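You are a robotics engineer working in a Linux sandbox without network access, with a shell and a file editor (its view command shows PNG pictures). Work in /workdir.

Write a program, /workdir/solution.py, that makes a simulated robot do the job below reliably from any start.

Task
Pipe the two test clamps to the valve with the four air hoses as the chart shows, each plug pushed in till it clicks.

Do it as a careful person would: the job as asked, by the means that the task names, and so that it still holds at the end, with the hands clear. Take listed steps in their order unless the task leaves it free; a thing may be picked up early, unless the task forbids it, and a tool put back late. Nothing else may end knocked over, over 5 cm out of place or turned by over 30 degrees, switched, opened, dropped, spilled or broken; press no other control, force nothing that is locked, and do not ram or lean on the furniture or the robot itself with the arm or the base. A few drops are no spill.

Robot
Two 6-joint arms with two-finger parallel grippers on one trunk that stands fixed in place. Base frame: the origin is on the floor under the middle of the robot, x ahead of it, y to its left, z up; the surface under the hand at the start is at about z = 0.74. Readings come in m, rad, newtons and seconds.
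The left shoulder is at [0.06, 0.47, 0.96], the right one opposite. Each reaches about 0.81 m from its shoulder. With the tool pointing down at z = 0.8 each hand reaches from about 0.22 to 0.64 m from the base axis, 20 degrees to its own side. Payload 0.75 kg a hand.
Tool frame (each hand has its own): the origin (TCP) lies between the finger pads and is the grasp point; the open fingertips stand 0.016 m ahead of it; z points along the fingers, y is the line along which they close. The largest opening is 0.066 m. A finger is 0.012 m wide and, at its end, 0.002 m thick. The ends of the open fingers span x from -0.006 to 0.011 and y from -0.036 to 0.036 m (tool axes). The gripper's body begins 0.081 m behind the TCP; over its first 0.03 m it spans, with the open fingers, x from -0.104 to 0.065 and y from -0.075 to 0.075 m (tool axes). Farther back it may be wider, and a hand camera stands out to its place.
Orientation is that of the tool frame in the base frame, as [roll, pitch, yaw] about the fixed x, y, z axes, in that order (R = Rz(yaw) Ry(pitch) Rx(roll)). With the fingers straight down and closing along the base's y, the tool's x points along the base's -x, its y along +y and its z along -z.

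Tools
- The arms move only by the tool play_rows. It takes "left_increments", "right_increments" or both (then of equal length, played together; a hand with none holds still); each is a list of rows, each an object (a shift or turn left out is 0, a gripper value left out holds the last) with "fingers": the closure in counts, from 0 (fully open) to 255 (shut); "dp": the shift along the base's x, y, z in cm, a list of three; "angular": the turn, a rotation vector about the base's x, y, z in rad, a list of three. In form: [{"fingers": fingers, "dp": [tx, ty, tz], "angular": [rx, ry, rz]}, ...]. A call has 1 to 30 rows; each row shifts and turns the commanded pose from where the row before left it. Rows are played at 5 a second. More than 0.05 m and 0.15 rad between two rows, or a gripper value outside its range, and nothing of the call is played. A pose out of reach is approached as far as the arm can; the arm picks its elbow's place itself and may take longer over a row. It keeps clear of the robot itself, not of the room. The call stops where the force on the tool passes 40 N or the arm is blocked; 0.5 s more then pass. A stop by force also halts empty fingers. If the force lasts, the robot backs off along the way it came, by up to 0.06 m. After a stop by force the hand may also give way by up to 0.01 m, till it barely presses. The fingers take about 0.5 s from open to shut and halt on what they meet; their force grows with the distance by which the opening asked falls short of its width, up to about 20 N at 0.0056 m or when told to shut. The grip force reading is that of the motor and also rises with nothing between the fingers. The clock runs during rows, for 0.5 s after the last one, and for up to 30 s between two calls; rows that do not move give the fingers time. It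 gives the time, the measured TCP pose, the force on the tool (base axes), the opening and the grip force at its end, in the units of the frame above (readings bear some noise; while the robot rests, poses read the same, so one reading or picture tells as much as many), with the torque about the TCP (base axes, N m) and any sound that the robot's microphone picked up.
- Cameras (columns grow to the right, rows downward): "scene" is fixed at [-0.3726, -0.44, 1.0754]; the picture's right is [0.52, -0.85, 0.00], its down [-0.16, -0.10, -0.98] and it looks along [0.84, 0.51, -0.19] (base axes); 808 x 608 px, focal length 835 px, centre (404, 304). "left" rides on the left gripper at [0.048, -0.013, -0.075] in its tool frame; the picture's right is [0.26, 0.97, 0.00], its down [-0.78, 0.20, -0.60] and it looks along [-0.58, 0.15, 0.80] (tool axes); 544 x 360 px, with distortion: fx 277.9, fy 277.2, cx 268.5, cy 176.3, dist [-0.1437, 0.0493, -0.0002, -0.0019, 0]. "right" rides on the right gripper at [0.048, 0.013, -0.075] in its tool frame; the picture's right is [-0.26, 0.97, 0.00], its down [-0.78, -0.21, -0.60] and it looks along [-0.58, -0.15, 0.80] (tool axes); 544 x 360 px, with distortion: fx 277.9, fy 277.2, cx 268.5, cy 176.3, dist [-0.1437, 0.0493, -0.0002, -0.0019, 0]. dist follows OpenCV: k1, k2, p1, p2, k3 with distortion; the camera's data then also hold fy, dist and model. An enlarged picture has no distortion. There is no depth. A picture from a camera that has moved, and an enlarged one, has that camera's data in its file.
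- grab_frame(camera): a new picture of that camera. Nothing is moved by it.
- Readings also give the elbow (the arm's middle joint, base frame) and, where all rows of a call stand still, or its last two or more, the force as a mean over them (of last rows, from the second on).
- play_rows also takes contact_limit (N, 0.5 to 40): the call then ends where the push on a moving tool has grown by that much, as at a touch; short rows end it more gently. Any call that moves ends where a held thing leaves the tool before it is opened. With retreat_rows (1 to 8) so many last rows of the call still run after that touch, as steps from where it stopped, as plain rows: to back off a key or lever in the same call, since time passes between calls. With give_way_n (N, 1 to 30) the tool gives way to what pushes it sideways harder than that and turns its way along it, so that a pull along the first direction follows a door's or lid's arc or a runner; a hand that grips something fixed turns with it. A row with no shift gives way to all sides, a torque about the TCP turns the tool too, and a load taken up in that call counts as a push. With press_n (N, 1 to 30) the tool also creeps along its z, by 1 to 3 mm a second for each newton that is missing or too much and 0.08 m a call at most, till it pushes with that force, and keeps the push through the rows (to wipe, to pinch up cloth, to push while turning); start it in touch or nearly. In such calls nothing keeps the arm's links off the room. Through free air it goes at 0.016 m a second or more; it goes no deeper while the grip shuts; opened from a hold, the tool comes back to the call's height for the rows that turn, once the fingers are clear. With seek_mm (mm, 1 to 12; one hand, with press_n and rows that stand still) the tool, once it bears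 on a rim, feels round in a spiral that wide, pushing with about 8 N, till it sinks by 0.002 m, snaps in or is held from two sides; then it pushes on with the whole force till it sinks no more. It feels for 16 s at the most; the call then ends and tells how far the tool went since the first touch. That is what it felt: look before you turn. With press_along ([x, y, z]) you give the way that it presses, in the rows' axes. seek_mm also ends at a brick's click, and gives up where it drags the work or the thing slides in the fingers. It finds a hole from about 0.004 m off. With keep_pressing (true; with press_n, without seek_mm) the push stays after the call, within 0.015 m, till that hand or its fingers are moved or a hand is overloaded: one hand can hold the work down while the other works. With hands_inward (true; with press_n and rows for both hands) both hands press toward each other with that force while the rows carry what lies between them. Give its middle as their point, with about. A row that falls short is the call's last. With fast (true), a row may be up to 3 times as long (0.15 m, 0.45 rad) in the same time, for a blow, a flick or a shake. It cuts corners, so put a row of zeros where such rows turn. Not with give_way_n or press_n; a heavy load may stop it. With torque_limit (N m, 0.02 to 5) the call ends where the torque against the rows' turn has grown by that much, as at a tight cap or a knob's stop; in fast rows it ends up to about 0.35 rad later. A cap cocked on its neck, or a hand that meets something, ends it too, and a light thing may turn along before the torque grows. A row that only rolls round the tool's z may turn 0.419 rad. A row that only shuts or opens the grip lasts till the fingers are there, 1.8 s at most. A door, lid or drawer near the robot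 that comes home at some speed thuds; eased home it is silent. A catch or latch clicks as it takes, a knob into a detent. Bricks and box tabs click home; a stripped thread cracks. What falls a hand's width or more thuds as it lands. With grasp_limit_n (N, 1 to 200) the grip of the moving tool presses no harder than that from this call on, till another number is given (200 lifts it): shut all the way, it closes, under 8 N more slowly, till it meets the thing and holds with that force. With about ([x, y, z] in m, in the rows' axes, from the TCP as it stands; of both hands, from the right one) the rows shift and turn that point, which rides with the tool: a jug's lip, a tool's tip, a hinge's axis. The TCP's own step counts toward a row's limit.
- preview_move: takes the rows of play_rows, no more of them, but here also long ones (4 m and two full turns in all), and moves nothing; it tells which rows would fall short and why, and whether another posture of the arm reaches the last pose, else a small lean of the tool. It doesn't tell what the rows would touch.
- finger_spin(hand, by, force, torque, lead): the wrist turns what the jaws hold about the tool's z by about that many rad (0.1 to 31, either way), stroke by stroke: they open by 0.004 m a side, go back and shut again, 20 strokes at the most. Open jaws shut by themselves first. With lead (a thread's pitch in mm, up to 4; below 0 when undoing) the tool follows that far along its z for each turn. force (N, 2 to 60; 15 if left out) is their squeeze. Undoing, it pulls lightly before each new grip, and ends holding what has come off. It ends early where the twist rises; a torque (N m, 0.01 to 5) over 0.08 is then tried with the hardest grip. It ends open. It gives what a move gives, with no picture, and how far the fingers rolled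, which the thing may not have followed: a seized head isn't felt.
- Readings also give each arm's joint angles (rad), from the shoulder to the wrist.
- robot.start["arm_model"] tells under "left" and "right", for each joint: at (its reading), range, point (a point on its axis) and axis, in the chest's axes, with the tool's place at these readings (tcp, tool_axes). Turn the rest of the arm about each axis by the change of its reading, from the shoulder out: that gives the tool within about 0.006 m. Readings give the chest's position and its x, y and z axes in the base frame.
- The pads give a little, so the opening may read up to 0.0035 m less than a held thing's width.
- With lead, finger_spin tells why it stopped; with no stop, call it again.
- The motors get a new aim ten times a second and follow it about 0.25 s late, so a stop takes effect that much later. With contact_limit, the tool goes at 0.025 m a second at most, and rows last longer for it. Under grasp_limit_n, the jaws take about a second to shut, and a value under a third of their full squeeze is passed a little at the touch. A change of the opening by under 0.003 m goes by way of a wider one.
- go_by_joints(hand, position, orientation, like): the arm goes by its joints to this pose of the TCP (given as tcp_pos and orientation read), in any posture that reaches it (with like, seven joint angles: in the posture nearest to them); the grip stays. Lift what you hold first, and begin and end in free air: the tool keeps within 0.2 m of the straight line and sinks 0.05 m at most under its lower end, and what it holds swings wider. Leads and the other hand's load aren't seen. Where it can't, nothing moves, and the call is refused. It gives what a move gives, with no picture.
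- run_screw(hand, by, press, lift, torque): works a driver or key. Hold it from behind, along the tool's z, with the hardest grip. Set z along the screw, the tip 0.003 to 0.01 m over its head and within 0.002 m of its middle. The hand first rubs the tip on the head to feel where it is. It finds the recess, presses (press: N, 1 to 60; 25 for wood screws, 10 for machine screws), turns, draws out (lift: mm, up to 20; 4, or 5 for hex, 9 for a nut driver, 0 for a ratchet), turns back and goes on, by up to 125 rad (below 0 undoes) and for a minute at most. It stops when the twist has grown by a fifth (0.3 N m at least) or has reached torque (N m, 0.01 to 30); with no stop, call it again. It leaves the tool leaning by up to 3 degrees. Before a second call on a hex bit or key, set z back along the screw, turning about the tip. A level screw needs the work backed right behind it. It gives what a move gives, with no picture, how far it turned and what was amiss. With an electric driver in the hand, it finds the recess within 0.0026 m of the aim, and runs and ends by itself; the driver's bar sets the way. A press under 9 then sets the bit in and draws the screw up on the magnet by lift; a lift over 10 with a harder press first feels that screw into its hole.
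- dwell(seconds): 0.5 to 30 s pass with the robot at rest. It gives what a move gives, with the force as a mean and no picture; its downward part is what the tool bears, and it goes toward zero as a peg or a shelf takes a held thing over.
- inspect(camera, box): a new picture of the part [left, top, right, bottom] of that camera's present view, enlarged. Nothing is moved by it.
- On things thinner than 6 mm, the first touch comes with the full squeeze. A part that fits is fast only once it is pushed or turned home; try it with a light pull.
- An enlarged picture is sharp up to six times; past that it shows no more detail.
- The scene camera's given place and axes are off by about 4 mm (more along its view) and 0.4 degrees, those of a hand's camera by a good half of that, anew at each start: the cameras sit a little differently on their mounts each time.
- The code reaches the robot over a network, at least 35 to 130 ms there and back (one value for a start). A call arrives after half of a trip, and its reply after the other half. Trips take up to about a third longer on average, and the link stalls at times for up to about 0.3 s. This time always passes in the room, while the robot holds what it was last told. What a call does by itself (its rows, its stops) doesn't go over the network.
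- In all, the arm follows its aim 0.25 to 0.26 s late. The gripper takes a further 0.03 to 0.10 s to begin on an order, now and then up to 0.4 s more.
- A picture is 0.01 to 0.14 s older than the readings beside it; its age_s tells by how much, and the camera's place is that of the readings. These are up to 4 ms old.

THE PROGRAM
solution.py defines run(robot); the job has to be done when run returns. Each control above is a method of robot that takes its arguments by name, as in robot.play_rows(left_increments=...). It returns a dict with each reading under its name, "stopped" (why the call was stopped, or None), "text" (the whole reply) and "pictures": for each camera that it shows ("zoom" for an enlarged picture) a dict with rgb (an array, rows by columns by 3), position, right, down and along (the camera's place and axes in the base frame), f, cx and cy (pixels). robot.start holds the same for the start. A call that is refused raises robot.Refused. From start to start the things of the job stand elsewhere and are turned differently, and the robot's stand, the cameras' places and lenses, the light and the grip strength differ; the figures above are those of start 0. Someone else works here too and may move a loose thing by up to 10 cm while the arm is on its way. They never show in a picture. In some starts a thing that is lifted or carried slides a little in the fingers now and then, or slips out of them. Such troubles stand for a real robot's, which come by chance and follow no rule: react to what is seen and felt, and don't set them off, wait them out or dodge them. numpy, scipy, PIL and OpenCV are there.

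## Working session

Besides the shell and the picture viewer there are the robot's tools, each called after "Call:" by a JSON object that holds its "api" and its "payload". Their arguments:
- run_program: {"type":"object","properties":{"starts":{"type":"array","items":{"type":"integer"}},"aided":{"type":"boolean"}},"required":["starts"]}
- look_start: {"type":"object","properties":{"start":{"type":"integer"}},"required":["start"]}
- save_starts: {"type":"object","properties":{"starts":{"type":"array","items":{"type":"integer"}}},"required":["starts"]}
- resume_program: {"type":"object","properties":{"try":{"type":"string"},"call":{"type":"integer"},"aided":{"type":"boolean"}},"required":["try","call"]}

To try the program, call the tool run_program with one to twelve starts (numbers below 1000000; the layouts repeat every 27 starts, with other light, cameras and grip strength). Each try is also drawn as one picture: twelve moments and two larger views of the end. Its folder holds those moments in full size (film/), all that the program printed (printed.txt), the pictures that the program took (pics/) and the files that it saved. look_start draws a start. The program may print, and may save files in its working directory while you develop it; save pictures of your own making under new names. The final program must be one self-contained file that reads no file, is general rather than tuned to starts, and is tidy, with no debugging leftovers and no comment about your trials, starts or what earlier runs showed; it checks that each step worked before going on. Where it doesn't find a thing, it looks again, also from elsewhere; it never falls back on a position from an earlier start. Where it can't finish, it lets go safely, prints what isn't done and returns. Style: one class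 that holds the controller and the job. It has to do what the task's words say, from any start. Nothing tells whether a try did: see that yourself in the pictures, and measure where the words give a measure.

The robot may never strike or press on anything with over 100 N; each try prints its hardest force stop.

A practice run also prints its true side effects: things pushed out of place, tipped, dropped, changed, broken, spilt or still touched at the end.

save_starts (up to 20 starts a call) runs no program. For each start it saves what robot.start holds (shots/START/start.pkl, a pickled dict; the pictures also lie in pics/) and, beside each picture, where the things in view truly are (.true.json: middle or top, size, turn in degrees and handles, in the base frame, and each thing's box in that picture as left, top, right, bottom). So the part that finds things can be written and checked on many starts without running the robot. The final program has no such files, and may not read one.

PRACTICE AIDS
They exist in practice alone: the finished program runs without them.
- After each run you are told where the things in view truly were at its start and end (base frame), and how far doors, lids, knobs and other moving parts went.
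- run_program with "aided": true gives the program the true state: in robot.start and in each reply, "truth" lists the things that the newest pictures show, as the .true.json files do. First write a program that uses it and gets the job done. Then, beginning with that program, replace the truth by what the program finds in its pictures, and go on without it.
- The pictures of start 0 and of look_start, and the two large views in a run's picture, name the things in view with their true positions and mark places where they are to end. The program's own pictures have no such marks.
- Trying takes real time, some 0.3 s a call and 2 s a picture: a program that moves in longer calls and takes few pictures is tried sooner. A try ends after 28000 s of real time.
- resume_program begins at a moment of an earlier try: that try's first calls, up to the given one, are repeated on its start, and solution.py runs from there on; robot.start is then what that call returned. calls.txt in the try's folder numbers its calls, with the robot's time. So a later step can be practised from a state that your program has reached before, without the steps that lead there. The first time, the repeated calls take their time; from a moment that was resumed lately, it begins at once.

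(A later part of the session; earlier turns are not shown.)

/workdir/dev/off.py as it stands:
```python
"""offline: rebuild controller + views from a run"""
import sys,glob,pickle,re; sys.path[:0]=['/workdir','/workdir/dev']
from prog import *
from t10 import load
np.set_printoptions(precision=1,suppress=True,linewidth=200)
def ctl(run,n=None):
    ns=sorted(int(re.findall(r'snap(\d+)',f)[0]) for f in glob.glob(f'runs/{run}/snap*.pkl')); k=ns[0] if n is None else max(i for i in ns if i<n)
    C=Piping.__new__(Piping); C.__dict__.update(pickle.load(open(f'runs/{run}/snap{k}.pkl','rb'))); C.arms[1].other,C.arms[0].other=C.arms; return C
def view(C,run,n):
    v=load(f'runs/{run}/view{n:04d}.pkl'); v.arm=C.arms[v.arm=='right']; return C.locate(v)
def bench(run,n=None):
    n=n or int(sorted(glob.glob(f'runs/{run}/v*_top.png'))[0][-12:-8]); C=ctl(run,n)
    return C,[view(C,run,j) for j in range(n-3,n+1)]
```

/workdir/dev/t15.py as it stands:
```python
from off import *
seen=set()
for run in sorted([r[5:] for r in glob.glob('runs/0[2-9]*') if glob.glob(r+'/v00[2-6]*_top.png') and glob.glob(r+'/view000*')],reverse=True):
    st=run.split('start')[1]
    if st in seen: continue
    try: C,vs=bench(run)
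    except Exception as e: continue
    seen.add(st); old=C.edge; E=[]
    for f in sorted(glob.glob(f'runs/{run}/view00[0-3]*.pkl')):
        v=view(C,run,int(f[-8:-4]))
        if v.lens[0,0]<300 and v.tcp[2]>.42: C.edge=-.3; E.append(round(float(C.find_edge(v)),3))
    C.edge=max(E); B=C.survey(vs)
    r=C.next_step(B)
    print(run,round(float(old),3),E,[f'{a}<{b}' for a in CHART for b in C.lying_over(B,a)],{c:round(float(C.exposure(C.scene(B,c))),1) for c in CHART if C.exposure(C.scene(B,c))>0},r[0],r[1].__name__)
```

```bash
cd /workdir; sed -n 680,985p prog.py
```

```text
    def overview(self, variant):
        """The whole bench as both hands see it from above."""
        for arm in self.arms:
            self.park(arm, variant)
        views = [self.picture(arm, rows) for arm in self.arms for rows in HALVES]
        if self.popped:
            self.fitted = {name for colour in CHART for name in CHART[colour]
                           if name in self.fitted and self.shows_plug(views, colour, name)}
            self.heights, self.popped = self.obstacles(), False
        return self.survey(views)

    def shows_plug(self, views, colour, name):
        """Whether a picture shows a sleeve of this colour at the port."""
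        patch = np.array(list(product((-3, 0, 3), (-3, 0, 3), [0]))) / 1000
        points = PORTS[name] - [SEATED, 0, 0] + patch * [2, 1, 0] + patch[:, None]
        return any(ndimage.map_coordinates(self.material_maps(view, colour)["sleeve"], project(view, points).T[::-1],
                                           order=1).mean(0).max() > 0.33 for view in views)

    def ports_fitted(self, colour):
        return [PORTS[name] for name in CHART[colour] if name in self.fitted]

    def legs(self):
        """The y at which each fitted hose leaves the rig."""
        return np.array([PORTS[name][1] for name in self.fitted])

    def arm_for(self, colour):
        return self.arms[int(PORTS[CHART[colour][1]][1] < 0)]

    @staticmethod
    def lying_over(bench, colour):
        """The other hoses that fill a gap in this one in some picture."""
        upper = set()
        for view in bench.views:
            labels, count = ndimage.label(view.masks[colour], np.ones((3, 3)))
            ferrules = grown(blur(view.masks[colour], 4.5) > 0.62, 25)
            covers = {other: grown(solid(view.masks[other], 1, 100), 5 if other == "black" else 3)
                      for other in CHART if other != colour}
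            for a, b in combinations([np.argwhere(labels == index + 1) for index in range(count)], 2):
                distances, nearest = cKDTree(a).query(b)
                end = distances.argmin()
                gap = tuple(np.rint(np.linspace(b[end], a[nearest[end]], 11)).astype(int).T)
                share, other = max((cover[gap].mean(), other) for other, cover in covers.items())
                if distances[end] < 70 and share > max(view.seen[gap].mean() / 2, 0.3) and not ferrules[gap].all():
                    upper.add(other)
        return upper

    @staticmethod
    def loose_end(scene):
        """Where the loose plug nearest to its arm lies, or would lie if the hose went on straight."""
        ends = [plug.place for plug in scene.plugs]
        known = scene.anchors + ends
        if len(known) < 2 and scene.bits:
            start = known[0] if known else min((bit.place for bit in scene.bits), key=lambda p: scene.arm.side * p[1])
            last = max(scene.bits, key=lambda bit: length(bit.place - start))
            way, onwards = (last.place - start)[:2], along(last.heading)
            hidden = max(HOSE_LENGTH - length(way), 0.03)
            ends.append(last.place + np.r_[hidden * onwards * np.sign(onwards @ way), 0])
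        return max(ends, key=lambda end: scene.arm.side * end[1] - max(-0.25 - end[0], 0) * 9, default=None)

    @staticmethod
    def material_maps(view, colour):
        if colour == "black":
            sleeve = np.clip((np.percentile(view.light, 90) - view.light - 0.4) / 1.0, 0, 1)
            sleeve = sleeve * greyness(view.tint)
        else:
            sleeve = shade(view.tint, colour)
        return {"sleeve": sleeve, "brass": shade(view.tint, "brass")}

    def measure_lying(self, view, plug):
        """Refines the place and heading of a plug from close by; its size tells whether it rests above the bench."""
        def centre(x):
            return np.r_[x[:2], SLEEVE_RADIUS] + x[3] * upwards / upwards[2]

        def parts(x):
            return plug_parts(centre(x), np.r_[along(x[2]), 0])

        upwards, maps = view.place - plug.place, self.material_maps(view, plug.colour)
        start = np.r_[plug.place[:2] - 0.006 * along(plug.heading), plug.heading, 0]
        for rise in (0.015, 1e-4):
            x, found = fit_outline(view, maps, parts, start, start, np.array([0.005, 0.005, 8, rise]))
            if x[3] > 0.006 and found > 0.25:
                break
        plug.place, plug.heading = centre(x), x[2]

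    # ---- Picking up and towing ----

    def grips(self, arm, scene, spots, to_insert, slack=0):
        """All ways for this arm to take hold at these spots, the best first."""
        grips, things = [], scene.own | scene.others
        for spot in spots:
            if to_insert:
                ways = product([0], [TILT], [0, -8, 8, -15, 15] + [-22, 22] * (slack > 0))
            elif spot.radius == SLEEVE_RADIUS:
                ways = product([0, 180], [0, TILT, -20], [0, -10, 10, -18, 18, -25, 25])
            else:
                ways = product([0, 180], [0, TILT, -20], [0, -10, 10])
            ways = np.array(list(ways))
            forward, sideways = along(spot.heading), along(spot.heading + 90)
            beyond = np.arange(0.003, 0.0135, 0.001)
            offsets = np.multiply.outer([1, -1], spot.radius + beyond)[..., None, None] * sideways
            taken = sample(things, spot.place[:2] + offsets + np.linspace(-0.008, 0.008, 9)[:, None] * forward)
            room = np.where(taken.mean(-1) > 0.2, beyond, beyond[-1]).min(-1)
            fingers = spot.radius + np.minimum(room / 2 - 0.0017, 0.005)
            crowding = np.clip((0.009 - room) / 0.006, 0, 1).sum() * (5.5 if to_insert else 3)

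            poses = np.c_[np.zeros((len(ways), 3)), ways + [spot.heading, 0, 0]]
            axes = tool_axes(poses)
            height = spot.place[2] - spot.radius + (abs(axes[:, 2]) @ [0.006, fingers.mean(), FINGERTIP])
            depth = (spot.place[2] - height - 0.002 * axes[:, 2, 0]) / axes[:, 2, 2]
            poses[:, :3] = spot.place - 0.002 * axes[:, :, 0] - depth[:, None] * axes[:, :, 2]
            poses[:, :2] += sideways * (fingers[0] - fingers[1]) / 2
            possible = (self.overreach(arm, poses) < slack) & ~self.collides(poses) & ~self.collides(drawn_back(poses, 0.05))
            costs = crowding + (ways[:, 2] / 15) ** 2 + (spot.radius == HOSE_RADIUS) * (1 + abs(ways[:, 1]) / 40)
            stems = poses[:, 1] + (0.03 - poses[:, 2]) * axes[:, 1, 2] / axes[:, 2, 2]
            costs += 3 * (spot.place[0] > -0.14) * (abs(stems[:, None] - self.legs()) < 0.016).any(1)
            grips += [SimpleNamespace(arm=arm, spot=spot, pose=pose, opening=fingers.sum(), cost=cost, to_insert=to_insert)
                      for pose, cost in zip(poses[possible], costs[possible])]
        return sorted(grips, key=lambda grip: grip.cost)

    def look_closely(self, grip, colour):
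        """The grip as it has to be, seen from just above it."""
        view = self.picture(grip.arm, HOVER)
        scene = self.scene(self.survey([view]), colour)
        spots = scene.plugs if grip.spot.radius == SLEEVE_RADIUS else scene.bits
        spots = [spot for spot in spots if length(spot.place - grip.spot.place) < 0.04]
        if grip.spot.radius == SLEEVE_RADIUS:
            for plug in spots:
                self.measure_lying(view, plug)
        grips = [other for other in self.grips(grip.arm, scene, spots, grip.to_insert, 0.004)
                 if abs(wrap(other.pose[3] - grip.pose[3])) < 60]
        return min(grips, default=None, key=lambda other: other.cost + length(other.pose[4:] - grip.pose[4:]) / 8
                   + length(other.spot.place - grip.spot.place) / 0.01)

    def home_in(self, grip, colour):
        """Hovers over the spot, and looks again till the grip is as planned."""
        arm, misses = grip.arm, 0
        self.move(arm, drawn_back(grip.pose, 0.13), pace=0.035)
        self.set_fingers(arm, 0.027 if grip.pose[0] > -0.05 else 0.045)
        for tolerance in (12, 12, 16, 20):
            self.move(arm, drawn_back(shifted(grip.pose, np.r_[0.01 * misses * along(grip.pose[3]), 0]), 0.05 + 0.01 * misses))
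            seen = self.look_closely(grip, colour)
            if not seen:
                misses += 1
            elif length(seen.pose[:3] - grip.pose[:3]) < 0.014 and abs(wrap(seen.pose[3:] - grip.pose[3:])).max() < tolerance:
                return seen
            if misses > 2:
                break
            grip = seen or grip
        raise RuntimeError(f"no hold on the {colour} hose where it was seen")

    def touch_down(self, arm, pose, on_bench):
        """Comes down along the fingers in short steps till their tips touch the bench.

        A hand that leans sideways keeps pressing, so that it sinks while the fingers shut.
        """
        forces = []
        for distance in [0.036, 0.026, 0.018, 0.012, 0.008, 0.005, 0.002, -0.001] + [-0.004, -0.007] * on_bench:
            sag = arm.sag
            self.move(arm, drawn_back(pose, distance))
            forces.append(arm.force[2])
            if distance < 0.015 and forces[-1] > np.median(forces[1:4]) + 7:
                arm.sag = sag
                if abs(pose[5]) < 12:
                    self.move(arm, drawn_back(self.pose(arm), 0.001))
                return

    def grasp(self, grip, colour):
        """Comes down over the spot till the fingertips touch the bench, and shuts the fingers."""
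        arm = grip.arm
        self.tried_spots.append(grip.spot.place)
        grip = self.home_in(grip, colour)
        self.set_fingers(arm, grip.opening)
        self.touch_down(arm, grip.pose, bool(grip.spot.place[2] < 0.01))
        self.set_fingers(arm, 0)
        self.check_hold(arm, grip.spot.radius)
        arm.put_down = drawn_back(self.pose(arm), 0.003)
        self.tried_spots.pop()
        return grip

    def take(self, grip, colour):
        """Grasps a spot and lifts it, a plug first backwards from under what covers its nose."""
        arm, spot = grip.arm, self.grasp(grip, colour).spot
        clear = shifted(self.pose(arm), np.r_[-spot.covered * along(spot.heading), 0])
        self.move(arm, shifted(clear, [0, 0, 0.008]), shifted(clear, [0, 0, 0.04]))
        self.check_hold(arm, spot.radius)

    @staticmethod
    def check_hold(arm, radius):
        least = 0.0115 if radius == SLEEVE_RADIUS else 0.0005
        if not least < arm.gap < 2 * radius + 0.001:
            raise RuntimeError(f"the {arm.name} fingers do not hold what they should")

    def pin(self, scene, arm, *poses):
        """Has the other hand hold back a hose that lies over this one, well clear of these poses."""
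        def clear(grip):
            return all((pose[1] - grip.pose[1]) * arm.side > 0.12
                       and length((drawn_back(pose, depth) - drawn_back(grip.pose, depth))[:2]) > 0.23
                       for pose in poses for depth in (WRIST / 2, WRIST))

        grips = [(grip.cost + 2 * self.failures_at(grip.spot) + 8 * grip.pose[1] * arm.side, grip, upper.colour)
                 for upper in scene.covers for grip in self.grips(arm.other, upper, upper.plugs + upper.bits, False)
                 if clear(grip)]
        if grips:
            self.grasp(*min(grips, key=lambda option: option[0])[1:])

    def unpin(self, arm):
        if arm.other.put_down is not None:
            self.let_go(arm.other)
            self.park(arm.other)

    @staticmethod
    def over_bench(pose):
        """The nearest pose in which a hand can turn freely in front of the rig."""
        return np.r_[min(pose[0], -0.09), pose[1], max(pose[2], 0.075), pose[3:]]

    def let_go(self, arm):
        self.set_fingers(arm, max(arm.gap, 0.004) + 0.01)
        arm.put_down = None
        self.move(arm, drawn_back(self.pose(arm), 0.03))
        self.move(arm, drawn_back(self.pose(arm), 0.1))

    def plan_shift(self, scene, end):
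        """The grip and goal that leave the end of the hose best placed for the arm that fits it.

        Also gives whether the hand then faces away from that end.
        """
        def beyond(values, limit):
            return 100 * np.maximum(values - limit, 0)

        arm, side, legs = scene.arm, scene.arm.side, self.legs()
        nearest = max(self.edge + 0.08, STAND_FRONT + 0.117 - self.origin[0])
        goals = np.array(list(product(np.arange(-0.06, nearest - 0.04, -0.02), np.arange(-0.15, 0.56, 0.02) * side,
                                      np.array([65, 90, 115]) * side)))
        places, headings, ones = goals[:, :2], goals[:, 2], np.ones(len(goals))
        clearance = cv2.distanceTransform((~scene.others).astype(np.uint8), cv2.DIST_L2, 5) / 1000
        spots = [spot for spot in scene.plugs + scene.bits if length(spot.place - end) < 0.3]
        best = (np.inf, None, None)
        for grip in [grip for each in self.arms for grip in self.grips(each, scene, spots, False)]:
            spot, trail = grip.spot, length(end - grip.spot.place)
            ahead = along(spot.heading) @ (end - spot.place)[:2]
            forwards = spot.heading + 180 * (ahead < 0)
            swing, way = wrap(headings - forwards), places - spot.place[:2]
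            turned = self.unwound(grip.arm, grip.pose)[3] + swing
            landing = places + trail * along(headings)
            picks = np.c_[landing, 0.016 * ones, headings, TILT * ones, 0 * ones]
            drops = np.c_[places, (grip.pose[2] + 0.004) * ones, turned, grip.pose[4] * ones, 0 * ones]
            cost = (grip.cost + (grip.arm is not arm) + 12 * trail + 20 * (trail - abs(ahead))
                    + 4 * length(way) + abs(swing) / 60 + 2 * self.failures_at(spot)
                    + beyond(self.overreach(arm, picks), -0.03) + beyond(-length(landing - end[:2]), -0.04)
                    + beyond(landing[:, 0], -0.07) / 3 + beyond(-landing[:, 0], -nearest) / 2
                    + beyond(-sample(clearance, landing), -0.03) + beyond(-sample(clearance, places), -0.02) / 2)
            cost += 4 * sum(under_loop(colour, landing) for colour in CHART if colour != scene.colour)
            crossed = (legs - spot.place[1]) * (landing[:, 1:] - legs) > 0
            in_the_air = np.interp(places[:, :1], [-0.16, -0.06], [0, 0.15])
            cost += (crossed * beyond(in_the_air, abs(landing[:, 1:] - legs))).max(1, initial=0)
            if ((legs - spot.place[1]) * (end[1] + 0.03 * along(forwards)[1] - legs) > 0).any():
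                cost += beyond(way @ along(forwards), -0.06)
            possible = (self.overreach(grip.arm, drops) < 0) & (abs(turned - heading_of(self.to_wrist(grip.arm, drops))) < TWIST)
            if scene.anchors:
                possible &= length(drops[:, :3] - scene.anchors[0]) < self.leash(scene, spot, end)
                cost += 150 * trail * length(places - self.at_ease(scene, HOSE_LENGTH - trail))
            else:
                rear = places - min(HOSE_LENGTH - trail, 0.12 + trail) * along(headings)
                cost += beyond(-way @ along(forwards), 0) / 8 + beyond(-rear[:, 0], -nearest)
            better = np.flatnonzero(possible & (cost < best[0]))
            for choice in better[np.argsort(cost[better])]:
                if not self.collides(drops[choice]):
                    best = (cost[choice], grip, drops[choice], abs(wrap(grip.pose[3] - forwards)) > 90)
                    break
        if best[1] is None:
            raise RuntimeError(f"the {scene.colour} hose offers no hold")
        return best[1:]

    def failures_at(self, spot):
        return sum(length(spot.place - tried) < 0.025 for tried in self.tried_spots)

    @staticmethod
    def at_ease(scene, distance):
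        """Where a hose that curves outwards from its fitted plug lies at this distance along it."""
        bend = min(distance / BEND_RADIUS, np.radians(105))
        way = BEND_RADIUS * np.array([-np.sin(bend), 1 - np.cos(bend)]) + (distance - BEND_RADIUS * bend) * along(75)
        return scene.anchors[0][:2] + way * [1, scene.arm.side]

    @staticmethod
    def leash(scene, spot, end):
        """How far from its fitted plug this spot of a hose may be taken without drawing it taut."""
        return max(HOSE_LENGTH - length(end - spot.place) - 0.1, 0.88 * length(spot.place - scene.anchors[0]))

    def shift(self, scene, end):
        """Carries the end of a hose to a free place within its arm's reach.

        A hose curls as it slides, so it is laid out anew if its tail has swung to the bench's edge.
        """
        planned, goal, backwards = self.plan_shift(scene, end)
        arm = planned.arm
        self.pin(scene, arm, planned.pose, goal)
        self.take(planned, scene.colour)
        lift = [0, 0, min(0.04 + 0.55 * length(end - planned.spot.place), 0.16)]
        path = np.array([self.over_bench(shifted(pose, lift)) for pose in (arm.put_down, goal)])
        if end[0] < self.edge:
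            path[1, 0] = -0.09
        for anchor in scene.anchors:
            ways = path[:, :3] - anchor
            room = np.sqrt(np.maximum(self.leash(scene, planned.spot, end) ** 2 - ways[:, 2] ** 2, 0.06 ** 2))
            path[:, :2] = anchor[:2] + ways[:, :2] * np.minimum(room / length(ways[:, :2]), 1)[:, None]
        self.move(arm, *path, pace=0.018)
```

```bash
cd /workdir; sed -n 985,1250p prog.py
```

```text
        self.move(arm, *path, pace=0.018)
        self.move(arm, goal, pace=0.018)
        self.unpin(arm)
        for _ in range(LAYINGS):
            if scene.anchors or not self.hangs_over(arm, scene.colour):
                break
            self.lay_out(arm, 0 if arm is scene.arm else -0.1 * arm.side, backwards)
            self.move(arm, shifted(self.pose(arm), [-0.01, 0, -0.025]))
        self.let_go(arm)

    def lay_out(self, arm, y, backwards=False):
        """Lifts the whole hose by the end in hand and lays it down from its tail to this y.

        A hose that trails towards the middle is first drawn out from under the others.
        """
        pose, laying = self.pose(arm), shifted(LAYING * arm.mirror, [0, y, 0])
        pose[2] = max(pose[2], DRAWING[0, 2])
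        if backwards:
            laying[:, 3:5] = laying[:, 3:5] * [1, -1] + [180, 0]
            lifting = [np.r_[pose[:2], 0.3, pose[3], 0, 0], np.r_[laying[0, :4], 0, 0]]
        elif wrap(pose[3]) * arm.side > 30:
            lifting = [way for way in DRAWING * arm.mirror if (way[1] - pose[1]) * arm.side > 0] + [HANGING * arm.mirror]
        else:
            lifting = [np.r_[np.clip(pose[:2] - 0.1 * along(pose[3]), -0.45, 0.45), 0.3, pose[3], 45, 0]]
        self.move(arm, pose, *lifting, laying[0], pace=0.02)
        self.unpin(arm)
        self.listen(self.robot.dwell(seconds=3))
        self.move(arm, *laying[1:], pace=0.02)

    def hangs_over(self, arm, colour):
        """Whether the hose in hand comes to the bench's edge, as the other hand sees it past this arm."""
        views = []
        for pose, rows in zip(LOOKOUTS, (WHOLE, HOVER, HOVER)):
            self.move(arm.other, pose * arm.other.mirror, pace=0.035)
            views.append(self.top_view(self.picture(arm.other, rows)))
        hand, elbow = self.pose(arm), (self.reply[arm.name + "_elbow"] - self.origin) @ self.frame
        links = np.concatenate([np.linspace(drawn_back(hand, WRIST)[:3], end, 8) for end in (hand[:3], elbow)])
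        for view in views:
            ray = GRID[view.masks[colour] & (GRID[..., 0] < self.edge + 0.03)][:, None] - view.place
            clearance = length(np.cross(ray, links - view.place)) / length(ray)
            if (clearance > 0.075 * (colour == "black")).all(1).sum() > 50:
                return True
        return False

    # ---- Plugging in ----

    def measure_held(self, arm, colour, expected, last):
        """Where the plug is in the fingers ([x, y, z, tilt, skew]) and where the port is."""
        view = self.picture(arm, SLIT)
        maps = self.material_maps(view, colour)

        def parts(x):
            return plug_parts(view.tcp + view.tool @ x[:3], view.tool @ plug_axis(x)) + port_parts(x[5:])

        spread = np.array([0.004, 0.0015, 0.001, 4, 1, 0.003, 0.003, 0.003])
        return fit_outline(view, maps, parts, last, expected, spread)[0]

    @staticmethod
    def in_line(layout, roll, distance):
        """The pose that has the plug on the port's axis with its tip this far before the port."""
        pose = np.array([0, 0, 0, 0, layout[3], roll], float)
        pose[:3] = layout[5:] - [distance, 0, 0] - tool_axes(pose) @ (layout[:3] + NOSE * plug_axis(layout))
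        return pose

    def mouth(self, arm, layout):
        """The pose that has the plug's tip at the port, leaning no more than the arm's reach demands."""
        for roll in -arm.side * np.arange(31):
            if self.overreach(arm, self.in_line(layout, roll, -0.02)) < 0:
                break
        return shifted(self.in_line(layout, roll, 0), arm.bias)

    def line_up(self, arm, colour, expected, layout, aim):
        """Brings the plug's tip just before the port, measuring both on the way."""
        mouth = shifted(self.mouth(arm, layout), aim)
        self.move(arm, shifted(mouth, [-0.036, 0, 0]))
        for distance in (0.028, 0.019, 0.005):
            for _ in range(6):
                rest = mouth[0] - self.pose(arm)[0]
                if rest > distance:
                    self.advance(arm, mouth, 0.001 + rest / 8)
            if distance > 0.01:
                self.check_hold(arm, SLEEVE_RADIUS)
                layout = self.measure_held(arm, colour, expected, layout)
                mouth = shifted(self.mouth(arm, layout), aim)
        if layout[0] > 0.009 or self.collides(shifted(mouth, [SEATED - 0.008, 0, 0])):
            raise RuntimeError(f"the {colour} plug has shifted in the fingers")
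        return layout, mouth

    def push(self, arm, mouth):
        """Pushes along the port's axis, ever harder, till the plug clicks or sticks. Gives the depth."""
        free, force, depth = arm.force[0], 0, self.pose(arm)[0] - mouth[0]
        self.heard = ""
        while not self.clicked() and depth < 0.02 and force < (13 if depth < ENTERED else 45):
            before = depth
            if force:
                self.press(arm, mouth, force)
            else:
                self.advance(arm, mouth, 0.0015, learn=False)
            depth, resistance = self.pose(arm)[0] - mouth[0], free - arm.force[0]
            if depth - before < 0.001 or (not force and resistance > 3):
                force += 3
            if length(arm.force) > 32 or (depth < ENTERED and resistance > 11):
                break
        if self.clicked():
            self.press(arm, mouth, min(force, 12))
        self.aim(arm, [arm.q + arm.sag])
        return depth

    def clicked(self):
        return self.heard.rfind("snap") > self.heard.rfind("pop")

    def push_from_behind(self, arm, mouth, layout):
        """Takes hold of a plug that is half in behind its sleeve, where the fingers cannot slide, and pushes."""
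        behind = shifted(mouth, [layout[0] - 0.022, 0, -0.004])
        self.set_fingers(arm, 0.02)
        self.move(arm, shifted(behind, [0.002, 0, 0]))
        self.advance(arm, behind, 0.003)
        self.advance(arm, behind, 0.002)
        self.set_fingers(arm, 0)
        if arm.gap > 0.003:
            self.push(arm, behind)

    def insert(self, arm, colour, name):
        """Pushes the plug in hand into its port till it clicks."""
        layout = expected = np.r_[0.002, 0, 0.011, TILT, 0, PORTS[name]]
        before = shifted(self.mouth(arm, layout), [-0.043, 0, 0])
        self.move(arm, before)
        for aim in AIMS * [1, arm.side, 1]:
            layout, mouth = self.line_up(arm, colour, expected, layout, aim)
            entered = self.push(arm, mouth) > ENTERED
            if self.clicked():
                arm.bias += np.clip(aim + (self.pose(arm) - mouth)[:3], -0.002, 0.002) * [0, 0.4, 0.4]
            elif entered:
                self.push_from_behind(arm, mouth, layout)
            if entered or self.clicked():
                break
        if not self.clicked():
            raise RuntimeError(f"the {colour} plug does not click into {name}")

    def plug_in(self, grip, scene):
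        arm, colour = grip.arm, scene.colour
        name = next(name for name in CHART[colour] if name not in self.fitted)
        self.pin(scene, arm, grip.pose)
        self.take(grip, colour)
        if scene.anchors:
            self.move(arm, self.over_bench(self.pose(arm)), self.over_bench(np.r_[PORTS[name], 0, TILT, 0]))
        else:
            for _ in range(LAYINGS):
                self.lay_out(arm, PORTS[name][1])
                self.move(arm, np.r_[LAYING[-1, 0], PORTS[name][1], LAYING[-1, 2], 0, TILT, 0], pace=0.012)
                arm.put_down = shifted(SET_ASIDE * arm.mirror, [0, PORTS[name][1], 0])
                if not self.hangs_over(arm, colour):
                    break
        self.insert(arm, colour, name)
        self.fitted.add(name)
        self.heights, self.tries[colour] = self.obstacles(), 0
        self.let_go(arm)

    # ---- The job ----

    def put_back(self, arm):
        if arm.put_down is not None and arm.gap > 0.0005:
            above, pose = shifted(arm.put_down, [0, 0, 0.04]), self.pose(arm)
            self.move(arm, np.r_[min(pose[0], -0.06), pose[1:]], self.over_bench(pose), self.over_bench(above))
            self.move(arm, above, arm.put_down)

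    def recover(self):
        """Lays down what a hand still holds and lifts both hands clear."""
        for arm in self.arms:
            if not self.attempt(self.put_back, arm):
                self.attempt(self.put_back, arm)
            if arm.gap < 0.05:
                self.attempt(self.let_go, arm)

    def exposure(self, scene):
        """How close (0 to 1) a hose lies to the bench's edge."""
        x = np.sort(GRID[scene.own][:, 0])
        return np.interp(x[50] - self.edge, [0.04, 0.08], [1, 0]) if len(x) > 50 else 0

    @staticmethod
    def hinders(scene, other):
        """Whether this hose, once fitted, is in the way of taking or moving the other one."""
        if other is scene or other.end is None or scene.anchors:
            return False
        if other.arm is scene.arm and not other.grips and scene.colour not in other.upper:
            return True
        return bool(under_loop(scene.colour, other.end))

    @staticmethod
    def entrainment(scene):
        """How far the hoses that lie over this one reach beyond the end by which it is drawn out."""
        reaches = [np.percentile(GRID[upper.own][:, 1] * scene.arm.side, 95) for upper in scene.covers]
        return 0 if scene.end is None else max([0] + [reach - scene.end[1] * scene.arm.side for reach in reaches])

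    def next_step(self, bench):
        """The colour, method and arguments of the most promising step.

        A hose that is begun is finished first, then come those at the bench's edge, and of crossed
        hoses the upper one. Ends that are or will be out of reach are moved before loops cover them.
        """
        scenes = [self.scene(bench, colour) for colour in CHART if len(self.ports_fitted(colour)) < 2]
        for scene in scenes:
            scene.end, scene.upper = self.loose_end(scene), self.lying_over(bench, scene.colour)
            scene.grips, scene.exposure = self.grips(scene.arm, scene, scene.plugs, True), self.exposure(scene)
            scene.covers = [other for other in scenes if other.colour in scene.upper and not scene.anchors]
        under = [[other is scene or other.colour in scene.upper for other in scenes] for scene in scenes]
        under = np.linalg.matrix_power(under, len(scenes))
        options = []
        for order, (scene, depth) in enumerate(zip(scenes, (under & ~under.T).sum(1))):
            tries = self.tries[scene.colour]
            rank = (order + len(scene.covers)) / 2 + 1.5 * tries - 40 * len(scene.anchors)
            rank += 8 * depth + 20 * self.entrainment(scene)
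            rank -= 10 * max(other.exposure for other in scenes if other is scene or scene.colour in other.upper)
            hindrance = 7 * any(self.hinders(scene, other) for other in scenes)
            for grip in scene.grips:
                cost = grip.cost + 2 * self.failures_at(grip.spot) + 2.5 * (grip.spot.heading * scene.arm.side < 0)
                options.append((rank + cost + hindrance, scene.colour, self.plug_in, grip, scene))
            if scene.end is not None:
                threatened = any(self.hinders(other, scene) for other in scenes)
                cost = 4.5 + tries / 2 + hindrance * (not threatened) if scene.grips else -2
                options.append((rank + cost, scene.colour, self.shift, scene, scene.end))
        if not options:
            raise RuntimeError("no loose hose is in sight")
        return min(options, key=lambda option: option[0])[1:]

    def do_step(self, variant):
        bench = self.overview(variant)
        self.finished = len(self.fitted) == len(PORTS)
        if not self.finished:
            colour, step, *arguments = self.next_step(bench)
            self.tries[colour] += 1
            step(*arguments)

    def attempt(self, step, *arguments):
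        """Whether the step went through."""
        try:
            step(*arguments)
            return True
        except (RuntimeError, self.robot.Refused) as setback:
            print(f"Setback: {setback}.")
            return False

    def pipe(self):
        setbacks = 0
        for _ in range(ROUNDS):
            if not self.attempt(self.do_step, setbacks):
                setbacks += 1
                self.recover()
            if self.finished:
                break

    def work(self):
        if any(self.attempt(self.find_rig, variant) for variant in range(len(ELSEWHERE))):
            self.pipe()
        for arm in self.arms:
            self.attempt(self.park, arm)
        missing = [f"{colour} into {name}" for colour in CHART for name in CHART[colour] if name not in self.fitted]
        print(f"Not done: {', '.join(missing)}." if missing else "All eight plugs have clicked in.")


def run(robot):
    Piping(robot).work()
```

```bash
cd /workdir; cp prog.py src/prog_062b.py; sed -i 's/rank -= 10 \* max(other.exposure/rank -= 12 * max(other.exposure/' prog.py; time python3 dev/t15.py; cat src/stub.py; cat dev/sm.py | head -50
```

```text
062_start215 -0.249 [-0.248, -0.25] ['black<blue', 'blue<green', 'green<black', 'green<blue'] {'black': 0.1, 'red': 0.8} red shift
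062_start201 -0.258 [-0.26, -0.257] ['black<blue', 'blue<green', 'green<black'] {'red': 1.0} red shift
062_start188 -0.248 [-0.249, -0.248] ['black<blue', 'blue<black', 'blue<green', 'green<black', 'green<blue'] {'red': 0.9} red shift
062_start174 -0.252 [-0.25, -0.255] ['black<blue', 'blue<green', 'green<black'] {'red': 1.0} red plug_in
062_start161 -0.248 [-0.248, -0.249] ['black<blue', 'blue<green', 'green<black', 'green<blue'] {'black': 0.1, 'red': 0.9} red shift
062_start157 -0.252 [-0.25, -0.253] ['green<red'] {'red': 1.0, 'green': 1.0} green shift
062_start153 -0.249 [-0.246, -0.252] ['red<green', 'green<red'] {'red': 0.7} black shift
062_start147 -0.253 [-0.253, -0.253] ['black<blue', 'blue<green', 'green<black'] {'red': 1.0} red plug_in
062_start134 -0.248 [-0.248, -0.248] ['black<blue', 'blue<green', 'green<black', 'green<blue'] {'black': 0.0, 'red': 0.9} red shift
062_start130 -0.252 [-0.252, -0.253] ['green<red'] {'red': 1.0, 'green': 1.0} green shift
062_start126 -0.25 [-0.25, -0.249] ['red<green', 'green<red'] {'red': 0.8} black shift
062_start120 -0.255 [-0.253, -0.256] ['black<blue', 'blue<green', 'green<black'] {'red': 1.0} red shift
061_start99 -0.253 [-0.252, -0.255] ['red<green', 'green<red'] {'red': 0.7} red shift
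061_start93 -0.252 [-0.249, -0.256] ['black<blue', 'blue<green', 'green<black'] {'red': 1.0} red shift
061_start92 -0.252 [-0.25, -0.254] [] {'red': 1.0, 'green': 1.0} green plug_in
061_start90 -0.252 [-0.25, -0.254] ['green<blue'] {'black': 0.8, 'red': 1.0} red shift
061_start86 -0.25 [-0.25, -0.251] ['black<blue', 'red<black', 'red<green', 'green<black'] {'black': 1.0, 'red': 0.7, 'blue': 0.1, 'green': 1.0} blue shift
061_start108 -0.25 [-0.253, -0.247] ['black<green', 'green<blue'] {'red': 1.0} red plug_in
061_start107 -0.25 [-0.249, -0.251] ['black<blue', 'blue<green', 'green<black', 'green<blue'] {'black': 0.1, 'red': 0.9} red shift
061_start106 -0.257 [-0.262, -0.251] [] {'red': 1.0, 'blue': 0.6} red shift
061_start105 -0.254 [-0.254, -0.254] [] {'red': 0.6} red shift
061_start104 -0.251 [-0.253, -0.249] [] {'red': 1.0, 'green': 0.7} red shift
061_start103 -0.252 [-0.251, -0.253] ['green<red'] {'red': 1.0, 'green': 1.0} green shift
061_start101 -0.251 [-0.247, -0.255] [] {'red': 0.1, 'green': 0.3} black shift
060_start81 -0.251 [-0.253, -0.249] ['black<green', 'green<blue'] {'red': 0.9} red plug_in
060_start80 -0.25 [-0.251, -0.25] ['black<blue', 'blue<green', 'green<black', 'green<blue'] {'red': 0.9} red shift
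060_start79 -0.254 [-0.254, -0.254] [] {'red': 1.0, 'blue': 0.4} red shift
060_start78 -0.25 [-0.25, -0.25] [] {'red': 0.6} red shift
060_start76 -0.253 [-0.252, -0.255] ['green<red'] {'red': 1.0, 'green': 1.0} red plug_in
060_start74 -0.25 [-0.249, -0.252] [] {'red': 0.0, 'green': 0.3} black shift
060_start71 -0.252 [-0.255, -0.25] [] {'red': 1.0, 'green': 0.3} red shift
060_start69 -0.252 [-0.255, -0.25] ['black<green', 'black<red', 'blue<black'] {'black': 0.1, 'red': 1.0} red shift
060_start64 -0.25 [-0.251, -0.249] ['black<blue', 'red<green'] {'red': 0.9, 'green': 0.4} green shift
060_start63 -0.252 [-0.251, -0.253] ['green<blue'] {'black': 0.8, 'red': 1.0} red shift
060_start62 -0.252 [-0.25, -0.255] [] {'red': 1.0} red plug_in
060_start61 -0.25 [-0.247, -0.253] ['black<green', 'black<blue'] {'red': 1.0} red plug_in
055_start47 -0.25 [-0.247, -0.254] [] {'red': 0.1, 'green': 0.3} black shift
052_start4 -0.252 [-0.251, -0.254] [] {'red': 0.2} black shift
052_start26 -0.25 [-0.252, -0.247] ['black<blue', 'blue<green', 'green<black', 'green<blue'] {'black': 0.0, 'red': 1.0} red shift
052_start25 -0.255 [-0.256, -0.254] [] {'red': 1.0, 'blue': 0.5} red shift
052_start24 -0.252 [-0.252, -0.251] [] {'red': 0.7} red shift
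052_start10 -0.25 [-0.249, -0.252] ['black<blue', 'red<green'] {'red': 0.8, 'green': 0.3} green shift
052_start0 -0.254 [-0.254, -0.254] ['black<green', 'green<blue'] {'red': 0.9} red plug_in
051_start23 -0.25 [-0.248, -0.252] [] {'red': 1.0, 'green': 0.7} red shift
051_start22 -0.252 [-0.252, -0.252] ['green<red'] {'red': 1.0, 'green': 1.0} red plug_in
051_start19 -0.25 [-0.249, -0.251] ['blue<black'] {'red': 1.0} red plug_in
051_start17 -0.253 [-0.253, -0.253] [] {'red': 1.0, 'green': 0.2} red shift
050_start5 -0.247 [-0.252, -0.247] ['black<blue', 'red<black', 'red<green', 'red<blue', 'green<black'] {'black': 1.0, 'red': 0.7, 'blue': 0.3, 'green': 1.0} blue shift
050_start18 -0.21 [-0.248, -0.251] ['red<green', 'green<red'] {'red': 0.7} black shift
050_start15 -0.23 [-0.251, -0.249] ['black<green', 'black<red', 'blue<black'] {'black': 0.1, 'red': 1.0} red shift
050_start14 -0.199 [-0.25, -0.252] ['green<black'] {'red': 1.0} red shift
050_start13 -0.248 [-0.258, -0.248] [] {'red': 1.0, 'green': 0.2} red shift
048_start12 -0.209 [-0.246, -0.253] ['black<blue', 'blue<green', 'green<black'] {'red': 1.0} red plug_in
048_start11 -0.253 [-0.254, -0.251] [] {'red': 1.0, 'green': 1.0} green plug_in
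048_start1 -0.252 [-0.254, -0.254] [] {'red': 0.3} green shift
035_start9 -0.252 [-0.25, -0.251] ['green<blue'] {'black': 0.8, 'red': 1.0} red shift
035_start7 -0.245 [-0.244, -0.255] ['black<green', 'black<blue'] {'red': 1.0} red plug_in
035_start6 -0.254 [-0.252, -0.252] ['blue<black'] {'red': 1.0, 'green': 0.4} red shift
035_start2 -0.25 [-0.253, -0.248] [] {'red': 1.0, 'green': 0.4} red shift
030_start8 -0.25 [-0.247, -0.255] [] {'red': 1.0} red plug_in
030_start3 -0.247 [-0.246, -0.257] [] {'red': 1.0} red plug_in
import sys; sys.path[:0]=['/workdir','/workdir/dev']
import tracer
def run(robot): tracer.main(robot)
import sys,glob,re
# one-line story per run
for run in sorted(glob.glob('/workdir/runs/'+sys.argv[1]+'*'),key=lambda r:int(r.split('start')[-1])):
    o=[]; last=''
    for l in open(run+'/out.txt'):
        m=re.match(r'\[(\d+)\]',l); n=m.group(1) if m else ''
        m=re.search(r"ATTEMPT (\w+) \[(.*)\]",l)
        if m: a=m.group(2).replace("'",'').split(', '); o.append(f"{n}:"+('~'+a[0] if m.group(1)=='shift' else a[-1].replace(' ','')))
        m=re.match(r"\[\d+\]       \[ *(\S+).*F \[ *(\S+)",l)
        if m: last=m.groups()
        if 'HEARD' in l: o.append('(%d,%d)'%tuple(round(float(x)) for x in last) if 'snap' in l and 0 else '' if 'snap' in l else '<'+l.split('heard:')[-1].strip()+'>')
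        if 'pushed' in l: o.append(('' if 'True' in l else 'FAIL')+'(%d,%d)'%tuple(round(float(x)) for x in last))
        if 'RECOVER' in l: o.append('!'+l.split('Error')[-1].strip()[6:70])
        if 'HANGS' in l: o.append('HANGS')
        if 'PINNED' in l or 'NOPIN' in l: o.append(l.split()[1])
        if 'BEHIND' in l: o.append('BEHIND')
        if 'close NONE' in l: o.append('?')
        if 'END' in l: o.append(l.split(']')[-1].strip())
        if 'Error' in l and 'RECOVER' not in l: o.append(l.strip()[:100])
    print(run.split('/')[-1],' '.join(x for x in o if x))
real	2m42.013s
user	3m18.584s
sys	0m8.676s
```

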